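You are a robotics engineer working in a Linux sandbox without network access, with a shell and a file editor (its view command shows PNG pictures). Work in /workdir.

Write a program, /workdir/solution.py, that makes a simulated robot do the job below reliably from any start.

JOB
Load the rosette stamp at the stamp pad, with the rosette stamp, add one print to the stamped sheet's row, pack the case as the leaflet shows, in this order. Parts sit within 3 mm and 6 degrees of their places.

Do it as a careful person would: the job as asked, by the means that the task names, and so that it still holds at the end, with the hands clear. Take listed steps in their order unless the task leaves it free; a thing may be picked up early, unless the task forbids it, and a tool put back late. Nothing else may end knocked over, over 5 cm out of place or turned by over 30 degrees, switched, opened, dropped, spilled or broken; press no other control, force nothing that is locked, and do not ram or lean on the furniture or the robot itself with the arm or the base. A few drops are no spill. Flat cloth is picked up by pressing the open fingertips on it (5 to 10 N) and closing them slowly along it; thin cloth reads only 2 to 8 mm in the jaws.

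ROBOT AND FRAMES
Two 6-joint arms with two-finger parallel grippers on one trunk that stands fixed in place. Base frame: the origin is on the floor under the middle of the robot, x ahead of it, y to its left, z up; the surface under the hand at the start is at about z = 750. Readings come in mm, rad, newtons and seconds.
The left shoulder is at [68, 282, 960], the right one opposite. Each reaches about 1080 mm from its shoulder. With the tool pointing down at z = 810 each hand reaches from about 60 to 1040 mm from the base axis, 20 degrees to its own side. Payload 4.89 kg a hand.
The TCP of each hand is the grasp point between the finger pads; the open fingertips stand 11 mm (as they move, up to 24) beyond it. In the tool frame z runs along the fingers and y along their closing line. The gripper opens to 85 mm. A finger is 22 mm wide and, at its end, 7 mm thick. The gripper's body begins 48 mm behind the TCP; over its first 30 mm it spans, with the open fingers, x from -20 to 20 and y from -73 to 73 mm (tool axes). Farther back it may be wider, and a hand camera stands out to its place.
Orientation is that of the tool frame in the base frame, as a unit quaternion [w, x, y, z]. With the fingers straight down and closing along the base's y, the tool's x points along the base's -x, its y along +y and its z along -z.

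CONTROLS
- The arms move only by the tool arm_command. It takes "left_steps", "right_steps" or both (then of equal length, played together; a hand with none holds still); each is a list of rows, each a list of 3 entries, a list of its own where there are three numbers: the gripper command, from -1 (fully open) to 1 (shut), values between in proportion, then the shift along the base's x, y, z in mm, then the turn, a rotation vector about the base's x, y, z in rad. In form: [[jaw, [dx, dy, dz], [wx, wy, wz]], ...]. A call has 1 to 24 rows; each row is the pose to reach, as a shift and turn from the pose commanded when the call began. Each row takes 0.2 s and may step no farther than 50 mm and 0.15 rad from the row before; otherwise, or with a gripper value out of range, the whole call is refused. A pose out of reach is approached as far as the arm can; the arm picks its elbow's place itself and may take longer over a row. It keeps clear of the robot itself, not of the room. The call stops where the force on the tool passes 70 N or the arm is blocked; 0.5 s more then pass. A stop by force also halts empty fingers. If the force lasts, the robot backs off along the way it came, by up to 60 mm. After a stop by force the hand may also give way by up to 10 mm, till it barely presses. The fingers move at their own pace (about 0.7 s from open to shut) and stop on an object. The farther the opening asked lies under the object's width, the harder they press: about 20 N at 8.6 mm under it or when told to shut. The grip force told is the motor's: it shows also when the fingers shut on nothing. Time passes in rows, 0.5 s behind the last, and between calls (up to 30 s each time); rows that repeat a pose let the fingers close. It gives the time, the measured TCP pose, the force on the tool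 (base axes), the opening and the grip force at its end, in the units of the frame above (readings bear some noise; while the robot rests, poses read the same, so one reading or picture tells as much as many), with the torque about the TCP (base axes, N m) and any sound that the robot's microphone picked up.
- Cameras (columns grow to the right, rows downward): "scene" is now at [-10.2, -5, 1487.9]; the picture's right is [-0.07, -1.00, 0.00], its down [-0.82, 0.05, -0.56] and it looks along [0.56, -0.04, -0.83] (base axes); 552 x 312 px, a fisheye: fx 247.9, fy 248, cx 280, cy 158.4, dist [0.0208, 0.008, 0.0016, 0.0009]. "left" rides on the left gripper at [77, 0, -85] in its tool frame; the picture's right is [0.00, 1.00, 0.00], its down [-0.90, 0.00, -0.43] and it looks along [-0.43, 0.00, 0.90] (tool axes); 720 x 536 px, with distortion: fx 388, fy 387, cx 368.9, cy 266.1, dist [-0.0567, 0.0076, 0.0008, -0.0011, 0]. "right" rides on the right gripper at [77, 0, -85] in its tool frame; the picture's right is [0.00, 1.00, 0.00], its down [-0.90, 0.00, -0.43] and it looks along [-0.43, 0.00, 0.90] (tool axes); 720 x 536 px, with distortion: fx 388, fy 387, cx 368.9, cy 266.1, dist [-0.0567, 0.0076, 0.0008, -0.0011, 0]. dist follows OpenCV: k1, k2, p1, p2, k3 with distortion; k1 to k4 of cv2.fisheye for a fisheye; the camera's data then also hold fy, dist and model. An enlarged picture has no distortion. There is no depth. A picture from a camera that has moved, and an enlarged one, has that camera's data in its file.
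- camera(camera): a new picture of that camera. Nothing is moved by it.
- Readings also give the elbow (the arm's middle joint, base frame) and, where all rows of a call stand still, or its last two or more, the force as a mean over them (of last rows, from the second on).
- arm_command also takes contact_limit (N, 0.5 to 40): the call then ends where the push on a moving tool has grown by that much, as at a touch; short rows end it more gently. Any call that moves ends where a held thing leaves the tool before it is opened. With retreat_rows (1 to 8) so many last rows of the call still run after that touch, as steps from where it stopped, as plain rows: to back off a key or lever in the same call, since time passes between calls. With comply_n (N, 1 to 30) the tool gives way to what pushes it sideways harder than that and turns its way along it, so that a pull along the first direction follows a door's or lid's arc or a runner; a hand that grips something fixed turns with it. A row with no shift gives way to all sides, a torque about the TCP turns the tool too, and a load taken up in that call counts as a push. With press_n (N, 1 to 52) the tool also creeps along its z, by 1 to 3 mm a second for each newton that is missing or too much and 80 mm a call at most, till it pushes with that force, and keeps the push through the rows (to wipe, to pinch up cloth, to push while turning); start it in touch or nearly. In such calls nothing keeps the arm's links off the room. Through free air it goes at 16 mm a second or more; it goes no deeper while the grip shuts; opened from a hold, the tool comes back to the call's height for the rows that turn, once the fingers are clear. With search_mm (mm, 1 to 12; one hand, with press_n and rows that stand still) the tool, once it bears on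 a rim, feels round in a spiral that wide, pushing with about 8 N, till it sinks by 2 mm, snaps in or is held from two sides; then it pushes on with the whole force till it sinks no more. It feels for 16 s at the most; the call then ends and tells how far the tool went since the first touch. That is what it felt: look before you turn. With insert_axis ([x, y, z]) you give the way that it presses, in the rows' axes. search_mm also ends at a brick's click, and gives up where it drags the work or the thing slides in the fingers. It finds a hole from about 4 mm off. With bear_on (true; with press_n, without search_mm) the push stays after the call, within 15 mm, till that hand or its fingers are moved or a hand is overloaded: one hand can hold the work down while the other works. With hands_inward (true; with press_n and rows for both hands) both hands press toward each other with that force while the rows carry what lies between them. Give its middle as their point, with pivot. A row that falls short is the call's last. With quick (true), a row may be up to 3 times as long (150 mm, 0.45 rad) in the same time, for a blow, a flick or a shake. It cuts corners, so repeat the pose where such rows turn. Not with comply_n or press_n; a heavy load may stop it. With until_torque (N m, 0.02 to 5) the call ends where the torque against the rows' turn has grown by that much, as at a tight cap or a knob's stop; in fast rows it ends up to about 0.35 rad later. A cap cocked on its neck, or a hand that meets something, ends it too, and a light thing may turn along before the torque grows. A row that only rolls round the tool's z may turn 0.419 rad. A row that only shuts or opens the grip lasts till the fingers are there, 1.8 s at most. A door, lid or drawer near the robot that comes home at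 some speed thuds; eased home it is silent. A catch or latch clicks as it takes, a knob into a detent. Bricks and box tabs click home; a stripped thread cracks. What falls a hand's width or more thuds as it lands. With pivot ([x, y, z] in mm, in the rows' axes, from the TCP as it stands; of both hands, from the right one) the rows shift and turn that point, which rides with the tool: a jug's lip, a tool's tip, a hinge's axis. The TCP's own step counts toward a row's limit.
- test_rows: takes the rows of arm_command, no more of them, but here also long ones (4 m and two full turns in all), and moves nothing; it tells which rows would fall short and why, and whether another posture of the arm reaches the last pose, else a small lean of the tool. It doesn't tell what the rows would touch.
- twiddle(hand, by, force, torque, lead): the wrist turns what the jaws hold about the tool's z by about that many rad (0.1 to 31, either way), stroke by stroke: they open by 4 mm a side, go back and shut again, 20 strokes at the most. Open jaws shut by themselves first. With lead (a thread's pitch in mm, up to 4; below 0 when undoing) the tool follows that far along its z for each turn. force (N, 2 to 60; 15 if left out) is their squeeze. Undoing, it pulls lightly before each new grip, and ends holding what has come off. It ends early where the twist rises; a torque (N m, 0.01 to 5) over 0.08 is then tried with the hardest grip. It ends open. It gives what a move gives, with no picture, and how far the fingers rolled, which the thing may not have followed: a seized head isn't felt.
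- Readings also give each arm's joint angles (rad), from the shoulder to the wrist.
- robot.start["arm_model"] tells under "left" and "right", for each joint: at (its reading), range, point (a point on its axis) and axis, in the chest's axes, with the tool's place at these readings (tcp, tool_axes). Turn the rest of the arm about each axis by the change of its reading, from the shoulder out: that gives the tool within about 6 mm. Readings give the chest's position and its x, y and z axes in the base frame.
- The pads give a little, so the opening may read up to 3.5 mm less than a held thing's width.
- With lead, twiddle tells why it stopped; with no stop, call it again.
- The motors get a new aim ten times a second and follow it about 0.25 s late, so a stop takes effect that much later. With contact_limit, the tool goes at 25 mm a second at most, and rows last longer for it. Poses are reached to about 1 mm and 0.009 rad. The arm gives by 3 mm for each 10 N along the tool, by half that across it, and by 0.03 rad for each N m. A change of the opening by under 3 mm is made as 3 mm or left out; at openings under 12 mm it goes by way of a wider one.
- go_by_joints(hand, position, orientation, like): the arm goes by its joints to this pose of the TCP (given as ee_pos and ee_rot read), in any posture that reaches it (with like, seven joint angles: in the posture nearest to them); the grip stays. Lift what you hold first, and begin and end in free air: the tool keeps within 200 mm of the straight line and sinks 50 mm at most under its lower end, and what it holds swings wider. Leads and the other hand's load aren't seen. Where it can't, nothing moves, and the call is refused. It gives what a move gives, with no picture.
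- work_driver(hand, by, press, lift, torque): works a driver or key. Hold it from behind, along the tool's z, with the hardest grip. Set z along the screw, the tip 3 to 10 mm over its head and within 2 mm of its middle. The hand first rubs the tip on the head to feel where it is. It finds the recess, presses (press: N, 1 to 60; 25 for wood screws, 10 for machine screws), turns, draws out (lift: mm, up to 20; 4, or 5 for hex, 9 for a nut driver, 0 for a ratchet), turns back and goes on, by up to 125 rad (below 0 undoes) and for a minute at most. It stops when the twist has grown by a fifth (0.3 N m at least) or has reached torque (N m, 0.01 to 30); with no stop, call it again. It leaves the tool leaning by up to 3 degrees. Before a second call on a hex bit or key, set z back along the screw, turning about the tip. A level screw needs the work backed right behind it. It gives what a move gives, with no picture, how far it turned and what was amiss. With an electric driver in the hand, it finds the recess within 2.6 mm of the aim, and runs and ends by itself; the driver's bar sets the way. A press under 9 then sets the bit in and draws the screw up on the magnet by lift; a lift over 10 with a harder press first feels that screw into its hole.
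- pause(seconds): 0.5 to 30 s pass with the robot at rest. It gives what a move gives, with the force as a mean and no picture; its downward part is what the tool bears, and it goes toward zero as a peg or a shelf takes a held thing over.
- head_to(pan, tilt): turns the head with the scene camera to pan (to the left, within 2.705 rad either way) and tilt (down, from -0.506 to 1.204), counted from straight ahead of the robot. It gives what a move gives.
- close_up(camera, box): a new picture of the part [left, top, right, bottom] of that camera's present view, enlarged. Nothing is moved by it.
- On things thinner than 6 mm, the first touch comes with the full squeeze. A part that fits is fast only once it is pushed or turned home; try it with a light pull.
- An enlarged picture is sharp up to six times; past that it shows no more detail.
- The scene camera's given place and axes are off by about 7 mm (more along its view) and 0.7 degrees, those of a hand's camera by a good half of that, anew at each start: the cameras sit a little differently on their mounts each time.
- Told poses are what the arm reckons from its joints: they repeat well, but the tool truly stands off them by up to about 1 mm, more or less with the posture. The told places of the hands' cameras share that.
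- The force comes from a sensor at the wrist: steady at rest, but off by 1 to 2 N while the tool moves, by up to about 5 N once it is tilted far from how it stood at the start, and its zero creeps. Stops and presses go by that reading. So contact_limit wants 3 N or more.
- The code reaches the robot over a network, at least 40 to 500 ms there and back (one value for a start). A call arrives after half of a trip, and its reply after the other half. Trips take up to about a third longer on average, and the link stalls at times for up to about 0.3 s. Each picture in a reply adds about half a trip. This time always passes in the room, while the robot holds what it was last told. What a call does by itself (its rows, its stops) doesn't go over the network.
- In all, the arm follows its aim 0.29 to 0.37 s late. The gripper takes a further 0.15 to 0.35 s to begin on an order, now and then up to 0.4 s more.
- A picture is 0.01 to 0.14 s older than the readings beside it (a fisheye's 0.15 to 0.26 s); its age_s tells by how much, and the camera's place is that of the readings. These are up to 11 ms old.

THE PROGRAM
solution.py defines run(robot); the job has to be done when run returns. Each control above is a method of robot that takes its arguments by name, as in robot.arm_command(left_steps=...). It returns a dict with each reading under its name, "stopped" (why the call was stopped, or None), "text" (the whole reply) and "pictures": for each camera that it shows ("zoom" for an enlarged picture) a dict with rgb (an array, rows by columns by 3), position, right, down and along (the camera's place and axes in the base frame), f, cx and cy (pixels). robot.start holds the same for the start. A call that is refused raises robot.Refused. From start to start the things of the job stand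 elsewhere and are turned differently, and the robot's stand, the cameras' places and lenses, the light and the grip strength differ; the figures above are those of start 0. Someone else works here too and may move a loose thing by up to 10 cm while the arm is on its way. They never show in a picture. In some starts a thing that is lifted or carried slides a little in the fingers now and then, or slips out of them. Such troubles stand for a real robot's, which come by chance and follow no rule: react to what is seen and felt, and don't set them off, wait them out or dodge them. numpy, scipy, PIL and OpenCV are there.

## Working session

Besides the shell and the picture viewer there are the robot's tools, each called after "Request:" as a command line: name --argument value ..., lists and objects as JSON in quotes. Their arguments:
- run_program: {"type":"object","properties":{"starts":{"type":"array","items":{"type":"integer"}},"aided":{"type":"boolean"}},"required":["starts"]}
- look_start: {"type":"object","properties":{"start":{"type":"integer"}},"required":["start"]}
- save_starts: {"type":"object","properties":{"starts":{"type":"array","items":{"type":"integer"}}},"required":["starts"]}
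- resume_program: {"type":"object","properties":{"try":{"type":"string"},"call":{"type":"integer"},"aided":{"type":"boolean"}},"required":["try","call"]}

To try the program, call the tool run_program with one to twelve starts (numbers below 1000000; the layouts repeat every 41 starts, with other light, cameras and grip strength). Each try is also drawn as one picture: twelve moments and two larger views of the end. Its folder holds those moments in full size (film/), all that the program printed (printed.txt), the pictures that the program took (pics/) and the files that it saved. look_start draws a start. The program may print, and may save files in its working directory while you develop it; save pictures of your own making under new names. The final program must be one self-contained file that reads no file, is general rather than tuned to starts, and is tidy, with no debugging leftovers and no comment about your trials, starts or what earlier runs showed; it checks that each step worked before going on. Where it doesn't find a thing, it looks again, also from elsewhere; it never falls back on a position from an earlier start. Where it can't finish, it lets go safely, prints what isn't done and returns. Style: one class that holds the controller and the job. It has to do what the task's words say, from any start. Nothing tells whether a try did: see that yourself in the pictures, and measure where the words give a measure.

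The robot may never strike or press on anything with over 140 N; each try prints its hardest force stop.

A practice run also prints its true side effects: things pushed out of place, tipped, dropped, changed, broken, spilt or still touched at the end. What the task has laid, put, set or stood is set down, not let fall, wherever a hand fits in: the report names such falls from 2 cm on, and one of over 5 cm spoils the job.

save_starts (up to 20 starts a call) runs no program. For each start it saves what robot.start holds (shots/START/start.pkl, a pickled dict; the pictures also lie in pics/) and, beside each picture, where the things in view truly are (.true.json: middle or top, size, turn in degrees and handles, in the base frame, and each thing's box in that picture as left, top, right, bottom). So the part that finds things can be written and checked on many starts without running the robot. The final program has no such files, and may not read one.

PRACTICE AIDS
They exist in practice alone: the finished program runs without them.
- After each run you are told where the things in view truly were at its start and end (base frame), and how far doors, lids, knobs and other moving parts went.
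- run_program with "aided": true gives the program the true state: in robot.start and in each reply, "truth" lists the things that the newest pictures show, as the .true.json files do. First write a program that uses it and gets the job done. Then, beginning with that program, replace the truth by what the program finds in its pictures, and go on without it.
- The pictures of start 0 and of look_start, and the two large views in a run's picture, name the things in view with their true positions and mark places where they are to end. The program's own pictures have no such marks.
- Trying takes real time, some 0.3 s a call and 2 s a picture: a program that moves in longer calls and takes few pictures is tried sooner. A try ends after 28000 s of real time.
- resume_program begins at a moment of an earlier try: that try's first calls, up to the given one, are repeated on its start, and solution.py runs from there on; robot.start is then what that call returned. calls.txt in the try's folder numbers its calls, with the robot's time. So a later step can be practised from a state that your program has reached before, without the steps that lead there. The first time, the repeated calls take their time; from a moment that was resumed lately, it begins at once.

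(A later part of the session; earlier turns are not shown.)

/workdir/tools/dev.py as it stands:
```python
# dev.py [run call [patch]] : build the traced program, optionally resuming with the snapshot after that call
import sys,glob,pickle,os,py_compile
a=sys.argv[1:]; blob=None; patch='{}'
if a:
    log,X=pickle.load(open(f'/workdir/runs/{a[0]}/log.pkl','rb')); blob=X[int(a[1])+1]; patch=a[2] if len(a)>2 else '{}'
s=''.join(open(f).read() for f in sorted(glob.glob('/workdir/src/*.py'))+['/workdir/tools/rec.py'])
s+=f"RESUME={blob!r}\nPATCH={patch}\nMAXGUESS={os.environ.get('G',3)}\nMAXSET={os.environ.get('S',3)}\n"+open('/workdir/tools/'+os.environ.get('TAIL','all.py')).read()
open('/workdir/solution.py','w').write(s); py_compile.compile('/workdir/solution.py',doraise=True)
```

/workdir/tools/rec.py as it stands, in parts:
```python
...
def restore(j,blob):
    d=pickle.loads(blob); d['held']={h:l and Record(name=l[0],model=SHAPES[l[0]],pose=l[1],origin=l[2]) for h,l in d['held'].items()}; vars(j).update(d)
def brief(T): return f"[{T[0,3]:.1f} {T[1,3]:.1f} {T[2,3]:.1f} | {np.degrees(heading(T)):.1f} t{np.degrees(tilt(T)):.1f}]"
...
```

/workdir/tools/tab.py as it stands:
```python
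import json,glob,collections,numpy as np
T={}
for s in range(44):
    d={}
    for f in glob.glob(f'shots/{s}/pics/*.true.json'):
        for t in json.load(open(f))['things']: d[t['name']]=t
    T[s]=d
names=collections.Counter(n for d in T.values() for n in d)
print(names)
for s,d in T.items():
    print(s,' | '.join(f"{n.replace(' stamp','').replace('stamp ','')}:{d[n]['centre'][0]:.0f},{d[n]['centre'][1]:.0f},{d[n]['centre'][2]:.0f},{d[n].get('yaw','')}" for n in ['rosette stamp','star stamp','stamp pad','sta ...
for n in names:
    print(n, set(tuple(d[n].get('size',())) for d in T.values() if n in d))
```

```bash
cd /workdir && cat tools/all.py tools/off.py tools/vw.py tools/mont.py; python3 tools/tab.py; cat runs/013_start0/trace.txt | tail -60; nproc
```

```text
class Abort(Exception): pass
def run(robot):
    if RESUME:
        robot.start['pictures']={h:robot.camera(camera=h)['pictures'][h] for h in SIDE}
    R,j=traced(robot); t0=time.time()
    if RESUME:
        restore(j,RESUME); vars(j).update(PATCH)
    n=[0]; f=j.search
    def search(h,name):
        for k,x in enumerate(f(h,name)):
            if k>=MAXGUESS: raise Abort('search')
            yield x
    j.search=search; init=Setback.__init__
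    def count(s,*a):
        init(s,*a); n[0]+=1; note(f'#{len(R.log)-1} SETBACK',*a)
        if n[0]>MAXSET: raise Abort('setbacks')
    Setback.__init__=count
    try: j.work()
    except Exception: traceback.print_exc(limit=-3,file=__import__('sys').stdout)
    finally: R.save(); print('real',round(time.time()-t0),'cpu',round(time.process_time()),'pictures',sum(x[0] in('camera','close_up') for x in R.log),round(sum(x[2].get('real',0) for x in R.log if x[0] in('camera','close_up'))))
# offline helpers: load the built program's namespace and the views of a log
import sys,pickle,glob,types,numpy as np,cv2,os
src=''.join(open(f).read() for f in sorted(glob.glob('/workdir/src/*.py')))
exec(src,globals())
np.set_printoptions(precision=2,suppress=True,linewidth=200)
def brief(T): return f"[{T[0,3]:.2f} {T[1,3]:.2f} {T[2,3]:.2f} | {np.degrees(heading(T)):.1f} t{np.degrees(tilt(T)):.1f}]"
FULL={'case':'stamp case','pad':'stamp pad','lid':'stamp pad lid','hood':'clear hood','sheet':'stamped sheet'}
def true(reply,n):
    for t in reply.get('truth') or []:
        if t['name']==FULL.get(n,n+' stamp'): return pose(t['centre'][0],t['centre'][1],t['foot_top_z'][0],np.radians(t['yaw']))
def dec(r):
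    r=dict(r); r['pictures']={k:{**p,'rgb':cv2.imdecode(p['rgb'],1)} for k,p in r.get('pictures',{}).items()}; return r
def load(run):
    log,extra=pickle.load(open(f'/workdir/runs/{run}/log.pkl','rb'))
    j=StampJob(types.SimpleNamespace(start=dec(log[0][2])))
    if isinstance(extra,dict) and "left" in extra: j.optics={h:np.r_[T[:3,3],Rotation.from_matrix(T[:3,:3]).as_rotvec(),0] for h,T in extra.items()}
    V={}
    for k,(n,a,r) in enumerate(log):
        j.state.update(r)
        if n in('camera','close_up') and a['camera'] in SIDE:
            def mk(r=r,a=a,st=dict(j.state),n=n,k=k):
                if k in extra: restore(j,extra[k])
                j.state=dict(st); v=j.as_view(a['camera'],dec(r)['pictures']['zoom' if n=='close_up' else a['camera']]); v.hand=a['camera']; v.reply=r; return v
            V[k]=mk
    return j,log,V,extra
def show(v,gain=None):
    g=gain or 255/np.percentile(v.rgb,99.5)
    return np.ascontiguousarray((255*np.clip(v.rgb*g/255,0,1)**0.8).astype(np.uint8))
def dots(im,px,c=(0,255,0),r=1):
    for p in px: cv2.circle(im,(int(p[0]*16),int(p[1]*16)),int(r*16),c,-1,cv2.LINE_AA,4)
def overlay(v,name,T,screens=(),im=None,c=(0,255,0)):
    im=show(v) if im is None else im
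    p,_,_=model_edges(v,SHAPES[name],T,screens); dots(im,project(v,transform(T,p)),c); return im
def sheet(ims,cols,w,out):
    ims=[cv2.resize(i,(w,int(i.shape[0]*w/i.shape[1])),interpolation=cv2.INTER_AREA) for i in ims]
    h=max(i.shape[0] for i in ims); M=np.zeros((h*-(-len(ims)//cols),w*cols,3),np.uint8)
    for k,i in enumerate(ims): M[(k//cols)*h:(k//cols)*h+i.shape[0],(k%cols)*w:(k%cols+1)*w]=i
    cv2.imwrite(out,M[...,::-1])
from scipy.spatial import cKDTree
from scipy.optimize import least_squares
def dimfit(views,make,p0,sig,T0,free=(1,1,1,0,0,1),scopes=(2,1.2,0.8,0.6),screens=(),perview=0.25):
    """joint fit of dims, one pose, and a small camera shift per view"""
    names=list(p0); n=len(names); fr=np.array(free,float)*[3,3,3,.03,.03,.03]
    x=np.zeros(n+6+3*len(views)); S=np.r_[[sig.get(k,1.0) for k in names],fr,np.full(3*len(views),perview)]
    def un(x):
        y=x*S; m=make(**{k:p0[k]+y[i] for i,k in enumerate(names)}); T=T0@offset(y[n:n+6])
        return m,[pose(*y[n+6+3*i:n+9+3*i])@T for i in range(len(views))],T
    for sc in scopes:
        m,Ts,_=un(x); E=[seen_edges(v,m,T,screens,sc) for v,T in zip(views,Ts)]
        def res(x):
            m,Ts,_=un(x); m.spacing*=0.7; out=[]
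            for v,T,e in zip(views,Ts,E):
                p,d,_=model_edges(v,m,T,()); px=project(v,transform(T,p)); t=project(v,transform(T,p+0.1*d))-px; t/=np.linalg.norm(t,axis=1,keepdims=True); nn=np.c_[t[:,1],-t[:,0]]
                _,i=cKDTree(np.c_[px,nn*3*e.scale]).query(np.c_[e.found,e.inward*3*e.scale])
                out.append(np.sum((px[i]-e.found)*nn[i],1)/e.scale*e.weight)
            return np.concatenate(out)
        for it in range(3):
            r=res(x); J=np.array([(res(x+0.05*(np.arange(len(x))==k))-r)/0.05 if S[k] else 0*r for k in range(len(x))]).T
            J=np.clip(J,-8*S,8*S) if False else J
            w=1/(1+(r/(sc/3))**2)**2/0.5**2
            x=x-np.linalg.solve(J.T@(J*w[:,None])+np.eye(len(x)),J.T@(w*r)+x)
    m,Ts,T=un(x); y=x*S
    print({k:round(p0[k]+y[i],2) for i,k in enumerate(names)},brief(T),'med',np.median(np.abs(res(x))).round(3)); print(y[n+6:].reshape(-1,3).T)
    return m,Ts
def ov(v,m,T):
    im=show(v); p,_,_=model_edges(v,m,T,()); dots(im,project(v,transform(T,p)),(255,0,0)); return im
def restore(j,blob):
    d=pickle.loads(blob); d['held']={h:l and Record(name=l[0],model=SHAPES[l[0]],pose=l[1],origin=l[2] if len(l)>2 else None) for h,l in d['held'].items()}; vars(j).update(d)
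def fmt(x):
    if isinstance(x,np.ndarray) and x.shape==(4,4): return brief(x)
    if isinstance(x,(float,np.floating)): return f'{x:.2f}'
    if isinstance(x,(tuple,list)): return '('+' '.join(fmt(y) for y in x)+')'
    return str(x)
# vw.py run cols width call[:name[,name]] ...  -> /tmp/m.png (overlay of the believed poses after the picture)
import sys; sys.path.insert(0,'/workdir/tools')
from off import *
j,log,V,X=load(sys.argv[1]); ims=[]
for a in sys.argv[4:]:
    k,*n=a.split(':'); k=int(k); v=V[k](); im=show(v)
    if k+1 in X: restore(j,X[k+1])
    for m in (n[0].split(',') if n else []):
        l=j.held[v.hand]; T=v.tool@l.pose if l and l.name==m else j.at.get(m)
        if T is not None: overlay(v,m,T,j.others(m),im)
    cv2.putText(im,str(k),(5,25),0,0.9,(255,255,0),2); ims.append(im)
sheet(ims,int(sys.argv[2]),int(sys.argv[3]),'/tmp/m.png')
import sys,numpy as np
from PIL import Image, ImageDraw
# mont.py out cols width [-r] files
a=sys.argv[1:]; out=a[0]; cols=int(a[1]); w=int(a[2]); a=a[3:]
rot='-r' in a; br='-b' in a; fs=[x for x in a if x not in('-r','-b')]
ims=[Image.open(f).convert('RGB') for f in fs]
if rot: ims=[i.rotate(180) for i in ims]
if br: ims=[Image.fromarray((255*np.clip(np.array(i)/np.percentile(np.array(i),99.5),0,1)**0.8).astype('uint8')) for i in ims]
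ims=[i.resize((w,int(i.height*w/i.width)),Image.LANCZOS) for i in ims]
h=max(i.height for i in ims); rows=-(-len(ims)//cols)
M=Image.new('RGB',(cols*w,rows*h))
for k,i in enumerate(ims):
    ImageDraw.Draw(i).text((3,3),'/'.join(fs[k].split('/')[-3::2]),fill=(255,255,0))
    M.paste(i,((k%cols)*w,(k//cols)*h))
M.save(out)
Counter({'rosette stamp': 44, 'stamped sheet': 44, 'stamp case': 44, 'stamp pad lid': 44, 'star stamp': 44, 'sun stamp': 44, 'moon stamp': 44, 'flower stamp': 44, 'arrow stamp': 44, 'clear hood': 44, 'heart stamp': 43, 'stamp pad': 42, 'drop stamp': 42, 'leaf stamp': 42, 'invoice': 34, 'picture stamp tray': 29, 'tick stamp': 20, 'phrase stamp': 2, 'rocker blotter': 1, 'seal press lever': 1, 'seal press die': 1, 'phrase stamp wheel': 1})
0 rosette:869,141,763,-109.0 | star:627,168,763,-60.0 | pad:818,233,757,-59.0 | stamped sheet:772,9,750, | case:561,-235,756,-85.0 | clear hood:706,-248,778,-82.0
1 rosette:835,108,763,-130.0 | star:752,164,763,61.0 | pad:925,215,757,-89.0 | stamped sheet:772,-41,750, | case:552,-278,756,-93.0 | clear hood:736,-277,778,-89.0 | picture tray:852,-299,756,-92.0
2 rosette:846,258,763,-105.0 | star:690,266,763,90.0 | pad:718,374,757,-26.0 | stamped sheet:722,109,750, | case:516,-160,756,-86.0 | clear hood:663,-157,778,-86.0 | picture tray:805,-125,756,-90.0
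3 rosette:964,96,763,-119.0 | star:715,178,763,-159.0 | pad:887,194,757,-64.0 | stamped sheet:822,-41,750, | case:614,-314,756,-73.0 | clear hood:774,-290,778,-90.0
4 rosette:828,293,763,-148.0 | star:627,243,763,140.0 | pad:774,418,757,-56.0 | stamped sheet:722,109,750, | case:548,-129,756,-92.0 | clear hood:693,-127,778,-90.0
5 rosette:826,183,763,-93.0 | star:652,221,763,103.0 | pad:856,296,757,-29.0 | stamped sheet:722,59,750, | case:563,-219,756,-91.0 | clear hood:679,-181,778,-92.0 | picture tray:800,-190,756,-94.0
6 rosette:799,270,763,-120.0 | star:624,306,763,-90.0 | pad:845,359,757,-79.0 | stamped sheet:722,109,750, | case:498,-143,756,-83.0 | clear hood:680,-152,778,-83.0 | picture tray:805,-125,756,-90.0
7 rosette:863,46,763,-100.0 | star:718,94,763,-141.0 | pad:839,141,757,-41.0 | stamped sheet:722,-90,750, | case:514,-356,756,-114.0 | clear hood:684,-358,778,-88.0
8 rosette:931,107,763,-140.0 | star:800,131,763,100.0 | stamped sheet:822,-41,750, | case:640,-300,756,-103.0 | clear hood:785,-279,778,-92.0 | picture tray:905,-275,756,-90.0
9 rosette:884,212,763,-128.0 | star:700,194,763,73.0 | pad:816,305,757,-57.0 | stamped sheet:822,9,750, | case:646,-260,756,-96.0 | clear hood:783,-245,778,-88.0
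10 rosette:854,97,763,-129.0 | star:747,91,763,-51.0 | pad:834,232,757,-91.0 | stamped sheet:722,-41,750, | case:517,-308,756,-101.0 | clear hood:666,-309,778,-99.0
11 rosette:910,147,763,-136.0 | star:751,146,763,-153.0 | pad:908,247,757,-58.0 | stamped sheet:822,9,750, | case:616,-248,756,-81.0 | clear hood:769,-234,778,-86.0 | picture tray:905,-225,756,-90.0
12 rosette:830,216,763,-116.0 | star:604,216,763,-41.0 | pad:755,344,757,-83.0 | stamped sheet:722,59,750, | case:526,-214,756,-91.0 | clear hood:641,-197,778,-89.0 | picture tray:800,-159,756,-96.0
13 rosette:857,194,763,-102.0 | star:710,195,763,-61.0 | pad:796,317,757,-55.0 | stamped sheet:722,59,750, | case:501,-215,756,-92.0 | clear hood:645,-205,778,-80.0
14 rosette:861,200,763,-113.0 | star:798,235,763,3.0 | pad:808,352,757,-52.0 | stamped sheet:722,59,750, | case:500,-210,756,-85.0 | clear hood:660,-187,778,-107.0 | picture tray:805,-175,756,-90.0
15 rosette:860,106,763,-120.0 | star:705,76,763,-122.0 | pad:818,196,757,-40.0 | stamped sheet:772,-91,750, | case:559,-371,756,-93.0 | clear hood:695,-346,778,-99.0 | picture tray:854,-316,756,-86.0
16 rosette:869,103,763,-138.0 | star:789,102,763,-132.0 | stamped sheet:772,-41,750, | case:586,-282,756,-88.0 | clear hood:724,-298,778,-88.0 | picture tray:856,-285,756,-90.0
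17 rosette:909,263,763,-116.0 | star:786,247,763,-164.0 | pad:883,400,757,-60.0 | stamped sheet:822,109,750, | case:602,-152,756,-79.0 | clear hood:781,-130,778,-92.0
18 rosette:911,178,763,-109.0 | star:723,224,763,-58.0 | pad:795,246,757,-88.0 | stamped sheet:772,9,750, | case:593,-261,756,-91.0 | clear hood:710,-255,778,-87.0 | picture tray:842,-250,756,-97.0
19 rosette:790,52,763,12.0 | star:564,89,763,36.0 | pad:827,166,757,-89.0 | stamped sheet:672,-90,750, | case:448,-338,756,-105.0 | clear hood:613,-354,778,-92.0
20 rosette:876,44,763,-129.0 | star:788,97,763,-26.0 | pad:830,191,757,-65.0 | stamped sheet:772,-90,750, | case:615,-337,756,-92.0 | clear hood:732,-332,778,-91.0 | picture tray:847,-346,756,-89.0
21 rosette:850,273,763,-140.0 | star:689,237,763,156.0 | pad:961,317,757,-41.0 | stamped sheet:822,59,750, | case:599,-191,756,-105.0 | clear hood:771,-201,778,-86.0 | picture tray:896,-191,756,-88.0
22 rosette:960,215,763,-49.0 | star:753,238,763,-166.0 | pad:823,352,757,-63.0 | stamped sheet:822,59,750, | case:638,-201,756,-98.0 | clear hood:785,-212,778,-93.0
23 rosette:875,140,763,-143.0 | star:759,93,763,-31.0 | pad:779,210,757,-81.0 | stamped sheet:772,-41,750, | case:600,-310,756,92.0 | clear hood:726,-295,778,-86.0
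24 rosette:957,142,763,-134.0 | star:799,162,763,-26.0 | pad:879,303,757,-58.0 | stamped sheet:822,9,750, | case:632,-240,756,-90.0 | clear hood:789,-237,778,-89.0 | picture tray:905,-225,756,-90.0
25 rosette:888,147,763,106.0 | star:722,152,763,-51.0 | pad:773,253,757,-37.0 | stamped sheet:772,9,750, | case:577,-237,756,-86.0 | clear hood:710,-229,778,-90.0 | picture tray:855,-224,756,-88.0
26 rosette:869,205,763,-112.0 | star:737,225,763,-52.0 | pad:812,333,757,-67.0 | stamped sheet:822,9,750, | case:658,-249,756,-94.0 | clear hood:774,-246,778,-89.0 | picture tray:898,-261,756,-92.0
27 rosette:907,99,763,-127.0 | star:738,109,763,123.0 | pad:782,247,757,-64.0 | stamped sheet:772,-41,750, | case:598,-292,756,-90.0 | clear hood:720,-291,778,-88.0
28 rosette:887,267,763,-121.0 | star:627,253,763,-22.0 | pad:806,396,757,-98.0 | stamped sheet:772,109,750, | case:553,-148,756,-97.0 | clear hood:698,-150,778,-101.0 | picture tray:841,-139,756,-94.0
29 rosette:826,106,763,-144.0 | star:914,50,763,-133.0 | pad:815,217,757,-66.0 | stamped sheet:822,-91,750, | case:648,-346,756,-91.0 | clear hood:792,-344,778,-90.0 | picture tray:905,-325,756,-90.0
30 rosette:874,88,763,-118.0 | star:791,91,763,-80.0 | pad:812,180,757,-85.0 | stamped sheet:772,-91,750, | case:558,-347,756,-64.0 | clear hood:730,-338,778,-95.0 | picture tray:859,-302,756,-90.0
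31 rosette:676,139,763,-101.0 | star:618,114,763,-71.0 | pad:762,176,757,-82.0 | stamped sheet:672,-90,750, | case:445,-333,756,49.0 | clear hood:627,-348,778,-90.0 | picture tray:751,-363,756,-86.0
32 rosette:878,166,763,-114.0 | star:757,176,763,81.0 | pad:853,256,757,-86.0 | stamped sheet:772,9,750, | case:585,-237,756,-82.0 | clear hood:725,-237,778,96.0
33 rosette:901,196,763,-138.0 | star:778,226,763,-122.0 | pad:851,365,757,-96.0 | stamped sheet:822,60,750, | case:636,-200,756,-103.0 | clear hood:784,-193,778,-95.0
34 rosette:784,228,763,-111.0 | star:589,278,763,29.0 | pad:712,364,757,-43.0 | stamped sheet:672,59,750, | case:475,-205,756,-98.0 | clear hood:619,-184,778,-88.0 | picture tray:743,-195,756,-91.0
35 rosette:756,204,763,-113.0 | star:616,228,763,-170.0 | pad:801,298,757,-48.0 | stamped sheet:722,59,750, | case:520,-211,756,-69.0 | clear hood:673,-188,778,-89.0 | picture tray:800,-164,756,-83.0
36 rosette:841,268,763,-112.0 | star:783,239,763,172.0 | pad:818,407,757,-75.0 | stamped sheet:772,109,750, | case:596,-133,756,-95.0 | clear hood:720,-147,778,-89.0 | picture tray:844,-137,756,-83.0
37 rosette:754,264,763,87.0 | star:630,311,763,26.0 | pad:758,379,757,-72.0 | stamped sheet:672,110,750, | case:447,-151,756,128.0 | clear hood:627,-148,778,-90.0 | picture tray:755,-153,756,-86.0
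38 rosette:813,262,763,-122.0 | star:866,243,763,-175.0 | pad:917,355,757,-93.0 | stamped sheet:772,109,750, | case:603,-154,756,-82.0 | clear hood:733,-163,778,-88.0 | picture tray:855,-125,756,-90.0
39 rosette:876,221,763,-106.0 | star:787,240,763,-77.0 | pad:879,315,757,-30.0 | stamped sheet:822,9,750, | case:616,-261,756,-94.0 | clear hood:792,-253,778,-91.0 | picture tray:907,-219,756,-91.0
40 rosette:900,259,763,-154.0 | star:784,288,763,-167.0 | pad:885,377,757,-75.0 | stamped sheet:772,109,750, | case:546,-118,756,78.0 | clear hood:695,-148,778,-90.0
41 rosette:869,141,763,-109.0 | star:627,168,763,-60.0 | pad:818,233,757,-59.0 | stamped sheet:772,10,750, | case:561,-235,756,-85.0 | clear hood:706,-248,778,-82.0 | picture tray:848,-260,756,-99.0
42 rosette:835,108,763,-130.0 | star:752,165,763,61.0 | pad:925,215,757,-89.0 | stamped sheet:772,-40,750, | case:552,-278,756,-93.0 | clear hood:736,-277,778,-89.0 | picture tray:852,-299,756,-92.0
43 rosette:846,258,763,-105.0 | star:690,266,763,90.0 | pad:718,374,757,-26.0 | stamped sheet:722,109,750, | case:516,-160,756,-86.0 | clear hood:663,-157,778,-86.0 | picture tray:805,-125,756,-90.0
rosette stamp {(27.0, 27.0, 27.0)}
stamp pad {(86.0, 60.0, 14.0)}
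stamped sheet {()}
stamp case {(256.0, 92.0, 13.0)}
stamp pad lid {(92.0, 63.0, 13.0)}
star stamp {(27.0, 27.0, 27.0)}
heart stamp {(27.0, 27.0, 27.0)}
sun stamp {(27.0, 27.0, 27.0)}
moon stamp {(27.0, 27.0, 27.0)}
flower stamp {(27.0, 27.0, 27.0)}
arrow stamp {(27.0, 27.0, 27.0)}
clear hood {(254.0, 90.0, 56.0)}
invoice {()}
drop stamp {(27.0, 27.0, 27.0)}
tick stamp {(27.0, 27.0, 27.0)}
leaf stamp {(27.0, 27.0, 27.0)}
picture stamp tray {(190.0, 100.0, 12.0)}
phrase stamp {(49.0, 28.0, 82.0)}
rocker blotter {(116.0, 58.0, 56.0)}
seal press lever {()}
seal press die {()}
phrase stamp wheel {()}
#219 t458 exam pad False guess [477.1 -349.9 750.0 | 15.0 t0.0] 0.00 true [555.0, -168.0] 756.0 -85.0 t0
>> the pad is nowhere to be seen; trying again
#221 t461  still pad False ([555.1 -167.9 755.6 | -84.9 t0.0] 0.00) true [555.0, -168.0] 756.0 -85.0 t0
#223 t467 exam pad False guess [555.1 -167.9 756.2 | -84.9 t0.0] 0.00 true [555.0, -168.0] 756.0 -85.0 t0
#227 t475 exam pad False guess [501.1 24.1 750.0 | 30.0 t0.0] 0.00 true [555.0, -168.0] 756.0 -85.0 t0
#229 t480 exam pad False guess [420.1 -362.9 750.0 | -80.0 t0.0] 0.00 true [555.0, -168.0] 756.0 -85.0 t0
#233 t488 exam pad False guess [699.1 -302.9 750.0 | 100.0 t0.0] 0.00 true [555.0, -168.0] 756.0 -85.0 t0
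#235 t492 exam pad False guess [387.1 -104.9 750.0 | -100.0 t0.0] 0.00 true [555.0, -168.0] 756.0 -85.0 t0
#239 t500 exam pad False guess [558.1 -172.9 750.0 | -85.0 t0.0] 0.00 true [555.0, -168.0] 756.0 -85.0 t0
#241 t502 exam pad False guess [561.1 -208.9 750.0 | -85.0 t0.0] 0.00 true [555.0, -168.0] 756.0 -85.0 t0
#245 t510 exam pad False guess [552.1 -159.9 750.0 | -85.0 t0.0] 0.00 true [555.0, -168.0] 756.0 -85.0 t0
#247 t513 exam pad False guess [720.1 -348.9 750.0 | -175.0 t0.0] 0.00 true [555.0, -168.0] 756.0 -85.0 t0
#251 t522 exam pad False guess [564.1 -161.9 750.0 | -85.0 t0.0] 0.00 true [555.0, -168.0] 756.0 -85.0 t0
#253 t526 exam pad False guess [492.1 -368.9 750.0 | 120.0 t0.0] 0.00 true [555.0, -168.0] 756.0 -85.0 t0
#257 t533 exam pad False guess [562.1 -146.9 750.0 | -175.0 t0.0] 0.00 true [555.0, -168.0] 756.0 -85.0 t0
#259 t538 exam pad False guess [742.1 -338.9 750.0 | -85.0 t0.0] 0.00 true [555.0, -168.0] 756.0 -85.0 t0
#263 t548 exam pad False guess [573.1 254.1 750.0 | -140.0 t0.0] 0.00 true [555.0, -168.0] 756.0 -85.0 t0
#265 t552 exam pad False guess [498.1 -60.9 750.0 | 175.0 t0.0] 0.00 true [555.0, -168.0] 756.0 -85.0 t0
#269 t562 exam pad False guess [477.1 -346.9 750.0 | 15.0 t0.0] 0.00 true [555.0, -168.0] 756.0 -85.0 t0
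#271 t566 exam pad False guess [492.1 -628.9 750.0 | 165.0 t0.0] 0.00 true [555.0, -168.0] 756.0 -85.0 t0
>> the pad is nowhere to be seen; trying again
#273 t571  still pad False ([555.1 -167.9 755.6 | -84.9 t0.0] 0.00) true [555.0, -168.0] 756.0 -85.0 t0
#275 t576 exam pad False guess [555.1 -167.9 756.2 | -84.9 t0.0] 0.00 true [555.0, -168.0] 756.0 -85.0 t0
#279 t583 exam pad False guess [501.1 15.1 750.0 | 50.0 t0.0] 0.00 true [555.0, -168.0] 756.0 -85.0 t0
#281 t588 exam pad False guess [417.1 -359.9 750.0 | -80.0 t0.0] 0.00 true [555.0, -168.0] 756.0 -85.0 t0
#285 t596 exam pad False guess [699.1 -302.9 750.0 | 95.0 t0.0] 0.00 true [555.0, -168.0] 756.0 -85.0 t0
#287 t601 exam pad False guess [387.1 -107.9 750.0 | -100.0 t0.0] 0.00 true [555.0, -168.0] 756.0 -85.0 t0
#291 t608 exam pad False guess [558.1 -172.9 750.0 | -85.0 t0.0] 0.00 true [555.0, -168.0] 756.0 -85.0 t0
#293 t611 exam pad False guess [561.1 -208.9 750.0 | -85.0 t0.0] 0.00 true [555.0, -168.0] 756.0 -85.0 t0
#297 t618 exam pad False guess [555.1 -159.9 750.0 | 95.0 t0.0] 0.00 true [555.0, -168.0] 756.0 -85.0 t0
#299 t622 exam pad False guess [720.1 -348.9 750.0 | -175.0 t0.0] 0.00 true [555.0, -168.0] 756.0 -85.0 t0
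#303 t631 exam pad False guess [564.1 -161.9 750.0 | 95.0 t0.0] 0.00 true [555.0, -168.0] 756.0 -85.0 t0
#305 t634 exam pad False guess [492.1 -368.9 750.0 | 115.0 t0.0] 0.00 true [555.0, -168.0] 756.0 -85.0 t0
#309 t642 exam pad False guess [562.1 -146.9 750.0 | -175.0 t0.0] 0.00 true [555.0, -168.0] 756.0 -85.0 t0
#311 t646 exam pad False guess [742.1 -338.9 750.0 | -85.0 t0.0] 0.00 true [555.0, -168.0] 756.0 -85.0 t0
#315 t656 exam pad False guess [558.1 254.1 750.0 | 90.0 t0.0] 0.00 true [555.0, -168.0] 756.0 -85.0 t0
#317 t660 exam pad False guess [498.1 -60.9 750.0 | 175.0 t0.0] 0.00 true [555.0, -168.0] 756.0 -85.0 t0
#321 t670 exam pad False guess [489.1 -628.9 750.0 | -150.0 t0.0] 0.00 true [555.0, -168.0] 756.0 -85.0 t0
#323 t674 exam pad False guess [477.1 -346.9 750.0 | 15.0 t0.0] 0.00 true [555.0, -168.0] 756.0 -85.0 t0
>> the pad is nowhere to be seen; trying again
#325 t677  still pad False ([555.1 -167.9 755.6 | -84.9 t0.0] 0.00) true [555.0, -168.0] 756.0 -85.0 t0
#327 t682 exam pad False guess [555.1 -167.9 756.2 | -84.9 t0.0] 0.00 true [555.0, -168.0] 756.0 -85.0 t0
#331 t689 exam pad False guess [504.1 15.1 750.0 | 55.0 t0.0] 0.00 true [555.0, -168.0] 756.0 -85.0 t0
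#333 t693 exam pad False guess [546.1 -230.9 750.0 | -165.0 t0.0] 0.00 true [555.0, -168.0] 756.0 -85.0 t0
#337 t702 exam pad False guess [699.1 -302.9 750.0 | 95.0 t0.0] 0.00 true [555.0, -168.0] 756.0 -85.0 t0
#339 t707 exam pad False guess [387.1 -107.9 750.0 | -100.0 t0.0] 0.00 true [555.0, -168.0] 756.0 -85.0 t0
#343 t714 exam pad False guess [558.1 -172.9 750.0 | -85.0 t0.0] 0.00 true [555.0, -168.0] 756.0 -85.0 t0
#345 t716 exam pad False guess [561.1 -208.9 750.0 | -85.0 t0.0] 0.00 true [555.0, -168.0] 756.0 -85.0 t0
#349 t724 exam pad False guess [552.1 -156.9 750.0 | -85.0 t0.0] 0.00 true [555.0, -168.0] 756.0 -85.0 t0
#351 t727 exam pad False guess [720.1 -348.9 750.0 | -175.0 t0.0] 0.00 true [555.0, -168.0] 756.0 -85.0 t0
#355 t736 exam pad False guess [564.1 -161.9 750.0 | -85.0 t0.0] 0.00 true [555.0, -168.0] 756.0 -85.0 t0
#357 t740 exam pad False guess [492.1 -368.9 750.0 | 120.0 t0.0] 0.00 true [555.0, -168.0] 756.0 -85.0 t0
#361 t747 exam pad False guess [562.1 -146.9 750.0 | -175.0 t0.0] 0.00 true [555.0, -168.0] 756.0 -85.0 t0
#363 t751 exam pad False guess [739.1 -338.9 750.0 | -85.0 t0.0] 0.00 true [555.0, -168.0] 756.0 -85.0 t0
#367 t761 exam pad False guess [555.1 251.1 750.0 | 90.0 t0.0] 0.26 true [555.0, -168.0] 756.0 -85.0 t0
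#369 t765 exam pad False guess [498.1 -60.9 750.0 | 175.0 t0.0] 0.00 true [555.0, -168.0] 756.0 -85.0 t0
#373 t775 exam pad False guess [480.1 -346.9 750.0 | 15.0 t0.0] 0.00 true [555.0, -168.0] 756.0 -85.0 t0
#375 t779 exam pad False guess [489.1 -628.9 750.0 | -150.0 t0.0] 0.00 true [555.0, -168.0] 756.0 -85.0 t0
>> the pad is nowhere to be seen
>> real 1916 cpu 69
2
```

```bash
cd /workdir && sed -i 's/origin=l\[2\])/origin=l[2] if len(l)>2 else None)/' tools/rec.py && python3 tools/dev.py
```

```text
(no output)
```

Request:
run_program --starts '[0,1]' --aided true

```text
start 0: the program ran to its end; ended at 551 s after 265 calls; force stops 0; side effects: none; picture: runs/014_start0/film.png
truly, at the start (base frame, mm): rosette stamp middle [869.0, 141.0, 763.0], turned -109.0 degrees; stamp pad middle [818.0, 233.0, 757.0], turned -59.0 degrees; stamped sheet middle [772.0, 9.0, 750.0], its own corners [[624.0, 115.0, 750.0], [623.0, -95.0, 750.0], [920.0, -96.0, 750.0], [921.0, 114.0, 750.0]], 100% lying open; stamp case middle [561.0, -235.0, 756.0], turned -85.0 degrees; stamp pad lid middle [817.0, 233.0, 758.0], turned -59.0 degrees; star stamp middle [627.0, 168.0, 763.0], turned -60.0 degrees; heart stamp middle [880.0, -197.0, 767.0], turned -70.0 degrees; sun stamp middle [870.0, -243.0, 767.0], turned -106.0 degrees; moon stamp middle [867.0, -284.0, 767.0], turned -77.0 degrees; flower stamp middle [838.0, -193.0, 767.0], turned -70.0 degrees; arrow stamp middle [822.0, -278.0, 767.0], turned -87.0 degrees; clear hood middle [706.0, -248.0, 778.0], turned -82.0 degrees; invoice middle [705.0, -475.0, 750.0], its own corners [[596.0, -407.0, 750.0], [604.0, -555.0, 750.0], [814.0, -544.0, 750.0], [806.0, -396.0, 750.0]], 100%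 lying open; drop stamp middle [817.0, -321.0, 767.0], turned -121.0 degrees; tick stamp middle [860.0, -330.0, 767.0], turned -100.0 degrees; leaf stamp middle [826.0, -239.0, 767.0], turned -73.0 degrees
truly, at the end (base frame, mm): rosette stamp middle [581.0, -240.0, 769.0], turned -85.0 degrees; stamp pad middle [555.0, -168.0, 763.0], turned -85.0 degrees; stamped sheet middle [771.0, 7.0, 750.0], its own corners [[626.0, 116.0, 750.0], [619.0, -93.0, 750.0], [916.0, -102.0, 750.0], [923.0, 107.0, 750.0]], 100% lying open; stamp case middle [561.0, -235.0, 756.0], turned -85.0 degrees; stamp pad lid middle [554.0, -167.0, 764.0], turned -85.0 degrees; star stamp middle [584.0, -272.0, 769.0], turned -85.0 degrees; heart stamp middle [587.0, -304.0, 769.0], turned -84.0 degrees; sun stamp middle [588.0, -337.0, 771.0], turned -174.0 degrees; moon stamp middle [542.0, -242.0, 769.0], turned -85.0 degrees; flower stamp middle [544.0, -275.0, 769.0], turned -13.0 degrees; arrow stamp middle [547.0, -307.0, 769.0], turned -86.0 degrees; clear hood middle [561.0, -235.0, 784.0], turned -85.0 degrees; rocker blotter middle [630.0, -665.0, 778.0], turned -84.0 degrees
truly, parts that move: red ink pad lid turns from 0 (shut) to 125 (open) degrees: -0 at the start, -0 to -0 on the way, -0 at the end; phrase stamp wheel turns from 0 (shut) to 270 (open) degrees: 0 at the start, 0 to 0 on the way, 0 at the end; pre-inked stamp top slides from 0 (shut) to 8 (open) mm: -0 at the start, -0 to -0 on the way, -0 at the end; blue ink pad lid turns from 0 (shut) to 125 (open) degrees: -0 at the start, -0 to -0 on the way, -0 at the end
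Trying again: the arrow has been moved.
The print is made and the case is packed.
real 1006 cpu 44 pictures 87 115

start 1: the program ran to its end; ended at 430 s after 213 calls; force stops 0; side effects: none; picture: runs/014_start1/film.png
truly, at the start (base frame, mm): rosette stamp middle [835.0, 108.0, 763.0], turned -130.0 degrees; stamp pad middle [925.0, 215.0, 757.0], turned -89.0 degrees; stamped sheet middle [772.0, -41.0, 750.0], its own corners [[624.0, 65.0, 750.0], [623.0, -145.0, 750.0], [920.0, -146.0, 750.0], [921.0, 64.0, 750.0]], 100% lying open; stamp case middle [552.0, -278.0, 756.0], turned -93.0 degrees; stamp pad lid middle [923.0, 215.0, 758.0], turned -89.0 degrees; star stamp middle [752.0, 164.0, 763.0], turned 61.0 degrees; heart stamp middle [876.0, -233.0, 767.0], turned -64.0 degrees; sun stamp middle [871.0, -279.0, 767.0], turned -100.0 degrees; moon stamp middle [873.0, -321.0, 767.0], turned -70.0 degrees; flower stamp middle [834.0, -233.0, 767.0], turned -63.0 degrees; arrow stamp middle [827.0, -319.0, 767.0], turned -80.0 degrees; clear hood middle [736.0, -277.0, 778.0], turned -89.0 degrees; drop stamp middle [828.0, -363.0, 767.0], turned -114.0 degrees; leaf stamp middle [827.0, -281.0, 767.0], turned -67.0 degrees; picture stamp tray middle [852.0, -299.0, 756.0], turned -92.0 degrees; tick stamp middle [871.0, -367.0, 767.0], turned -94.0 degrees
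truly, at the end (base frame, mm): rosette stamp middle [572.0, -284.0, 769.0], turned -94.0 degrees; stamp pad middle [556.0, -210.0, 763.0], turned -94.0 degrees; stamped sheet middle [778.0, -37.0, 750.0], its own corners [[626.0, 64.0, 750.0], [632.0, -146.0, 750.0], [929.0, -137.0, 750.0], [923.0, 73.0, 750.0]], 100% lying open; stamp case middle [552.0, -278.0, 756.0], turned -93.0 degrees; stamp pad lid middle [555.0, -209.0, 764.0], turned -94.0 degrees; star stamp middle [570.0, -317.0, 769.0], turned -21.0 degrees; heart stamp middle [568.0, -350.0, 769.0], turned -93.0 degrees; sun stamp middle [564.0, -383.0, 771.0], turned -152.0 degrees; flower stamp middle [834.0, -232.0, 767.0], turned -63.0 degrees; clear hood middle [736.0, -277.0, 778.0], turned -89.0 degrees; phrase stamp middle [730.0, -685.0, 794.0], turned -95.0 degrees; rocker blotter middle [630.0, -715.0, 778.0], turned -84.0 degrees; invoice middle [705.0, -525.0, 750.0], its own corners [[596.0, -457.0, 750.0], [604.0, -605.0, 750.0], [814.0, -594.0, 750.0], [806.0, -446.0, 750.0]], 100% lying open; phrase stamp wheel middle [730.0, -689.0, 762.0], turned to 0.0 degrees (shut 0.0, open 270.0); pre-inked stamp top middle [815.0, -685.0, 796.0], slid to -0.0 (shut 0.0, open 8.0); pre-inked stamp middle [815.0, -685.0, 765.0], turned -82.0 degrees
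truly, parts that move: red ink pad lid turns from 0 (shut) to 125 (open) degrees: -0 at the start, -0 to -0 on the way, -0 at the end; phrase stamp wheel turns from 0 (shut) to 270 (open) degrees: 0 at the start, 0 to 0 on the way, 0 at the end; pre-inked stamp top slides from 0 (shut) to 8 (open) mm: -0 at the start, -0 to -0 on the way, -0 at the end; blue ink pad lid turns from 0 (shut) to 125 (open) degrees: -0 at the start, -0 to -0 on the way, -0 at the end
Trying again: the heart has been moved.
Trying again: the sun has been moved.
Traceback (most recent call last):
  File "solution.py", line 1162, in pack
    self.still_there(self.find(hand, name), "case")
                     ~~~~~~~~~^^^^^^^^^^^^
  File "solution.py", line 826, in find
    for _, guess in chain([(None, self.at[name])] if name in self.at else [], self.search(hand, name)):
                    ~~~~~^^^^^^^^^^^^^^^^^^^^^^^^^^^^^^^^^^^^^^^^^^^^^^^^^^^^^^^^^^^^^^^^^^^^^^^^^^^^^
  File "solution.py", line 1317, in search
    if k>=MAXGUESS: raise Abort('search')
                    ^^^^^^^^^^^^^^^^^^^^^
<run_path>.Abort: search
real 864 cpu 33 pictures 73 92
```

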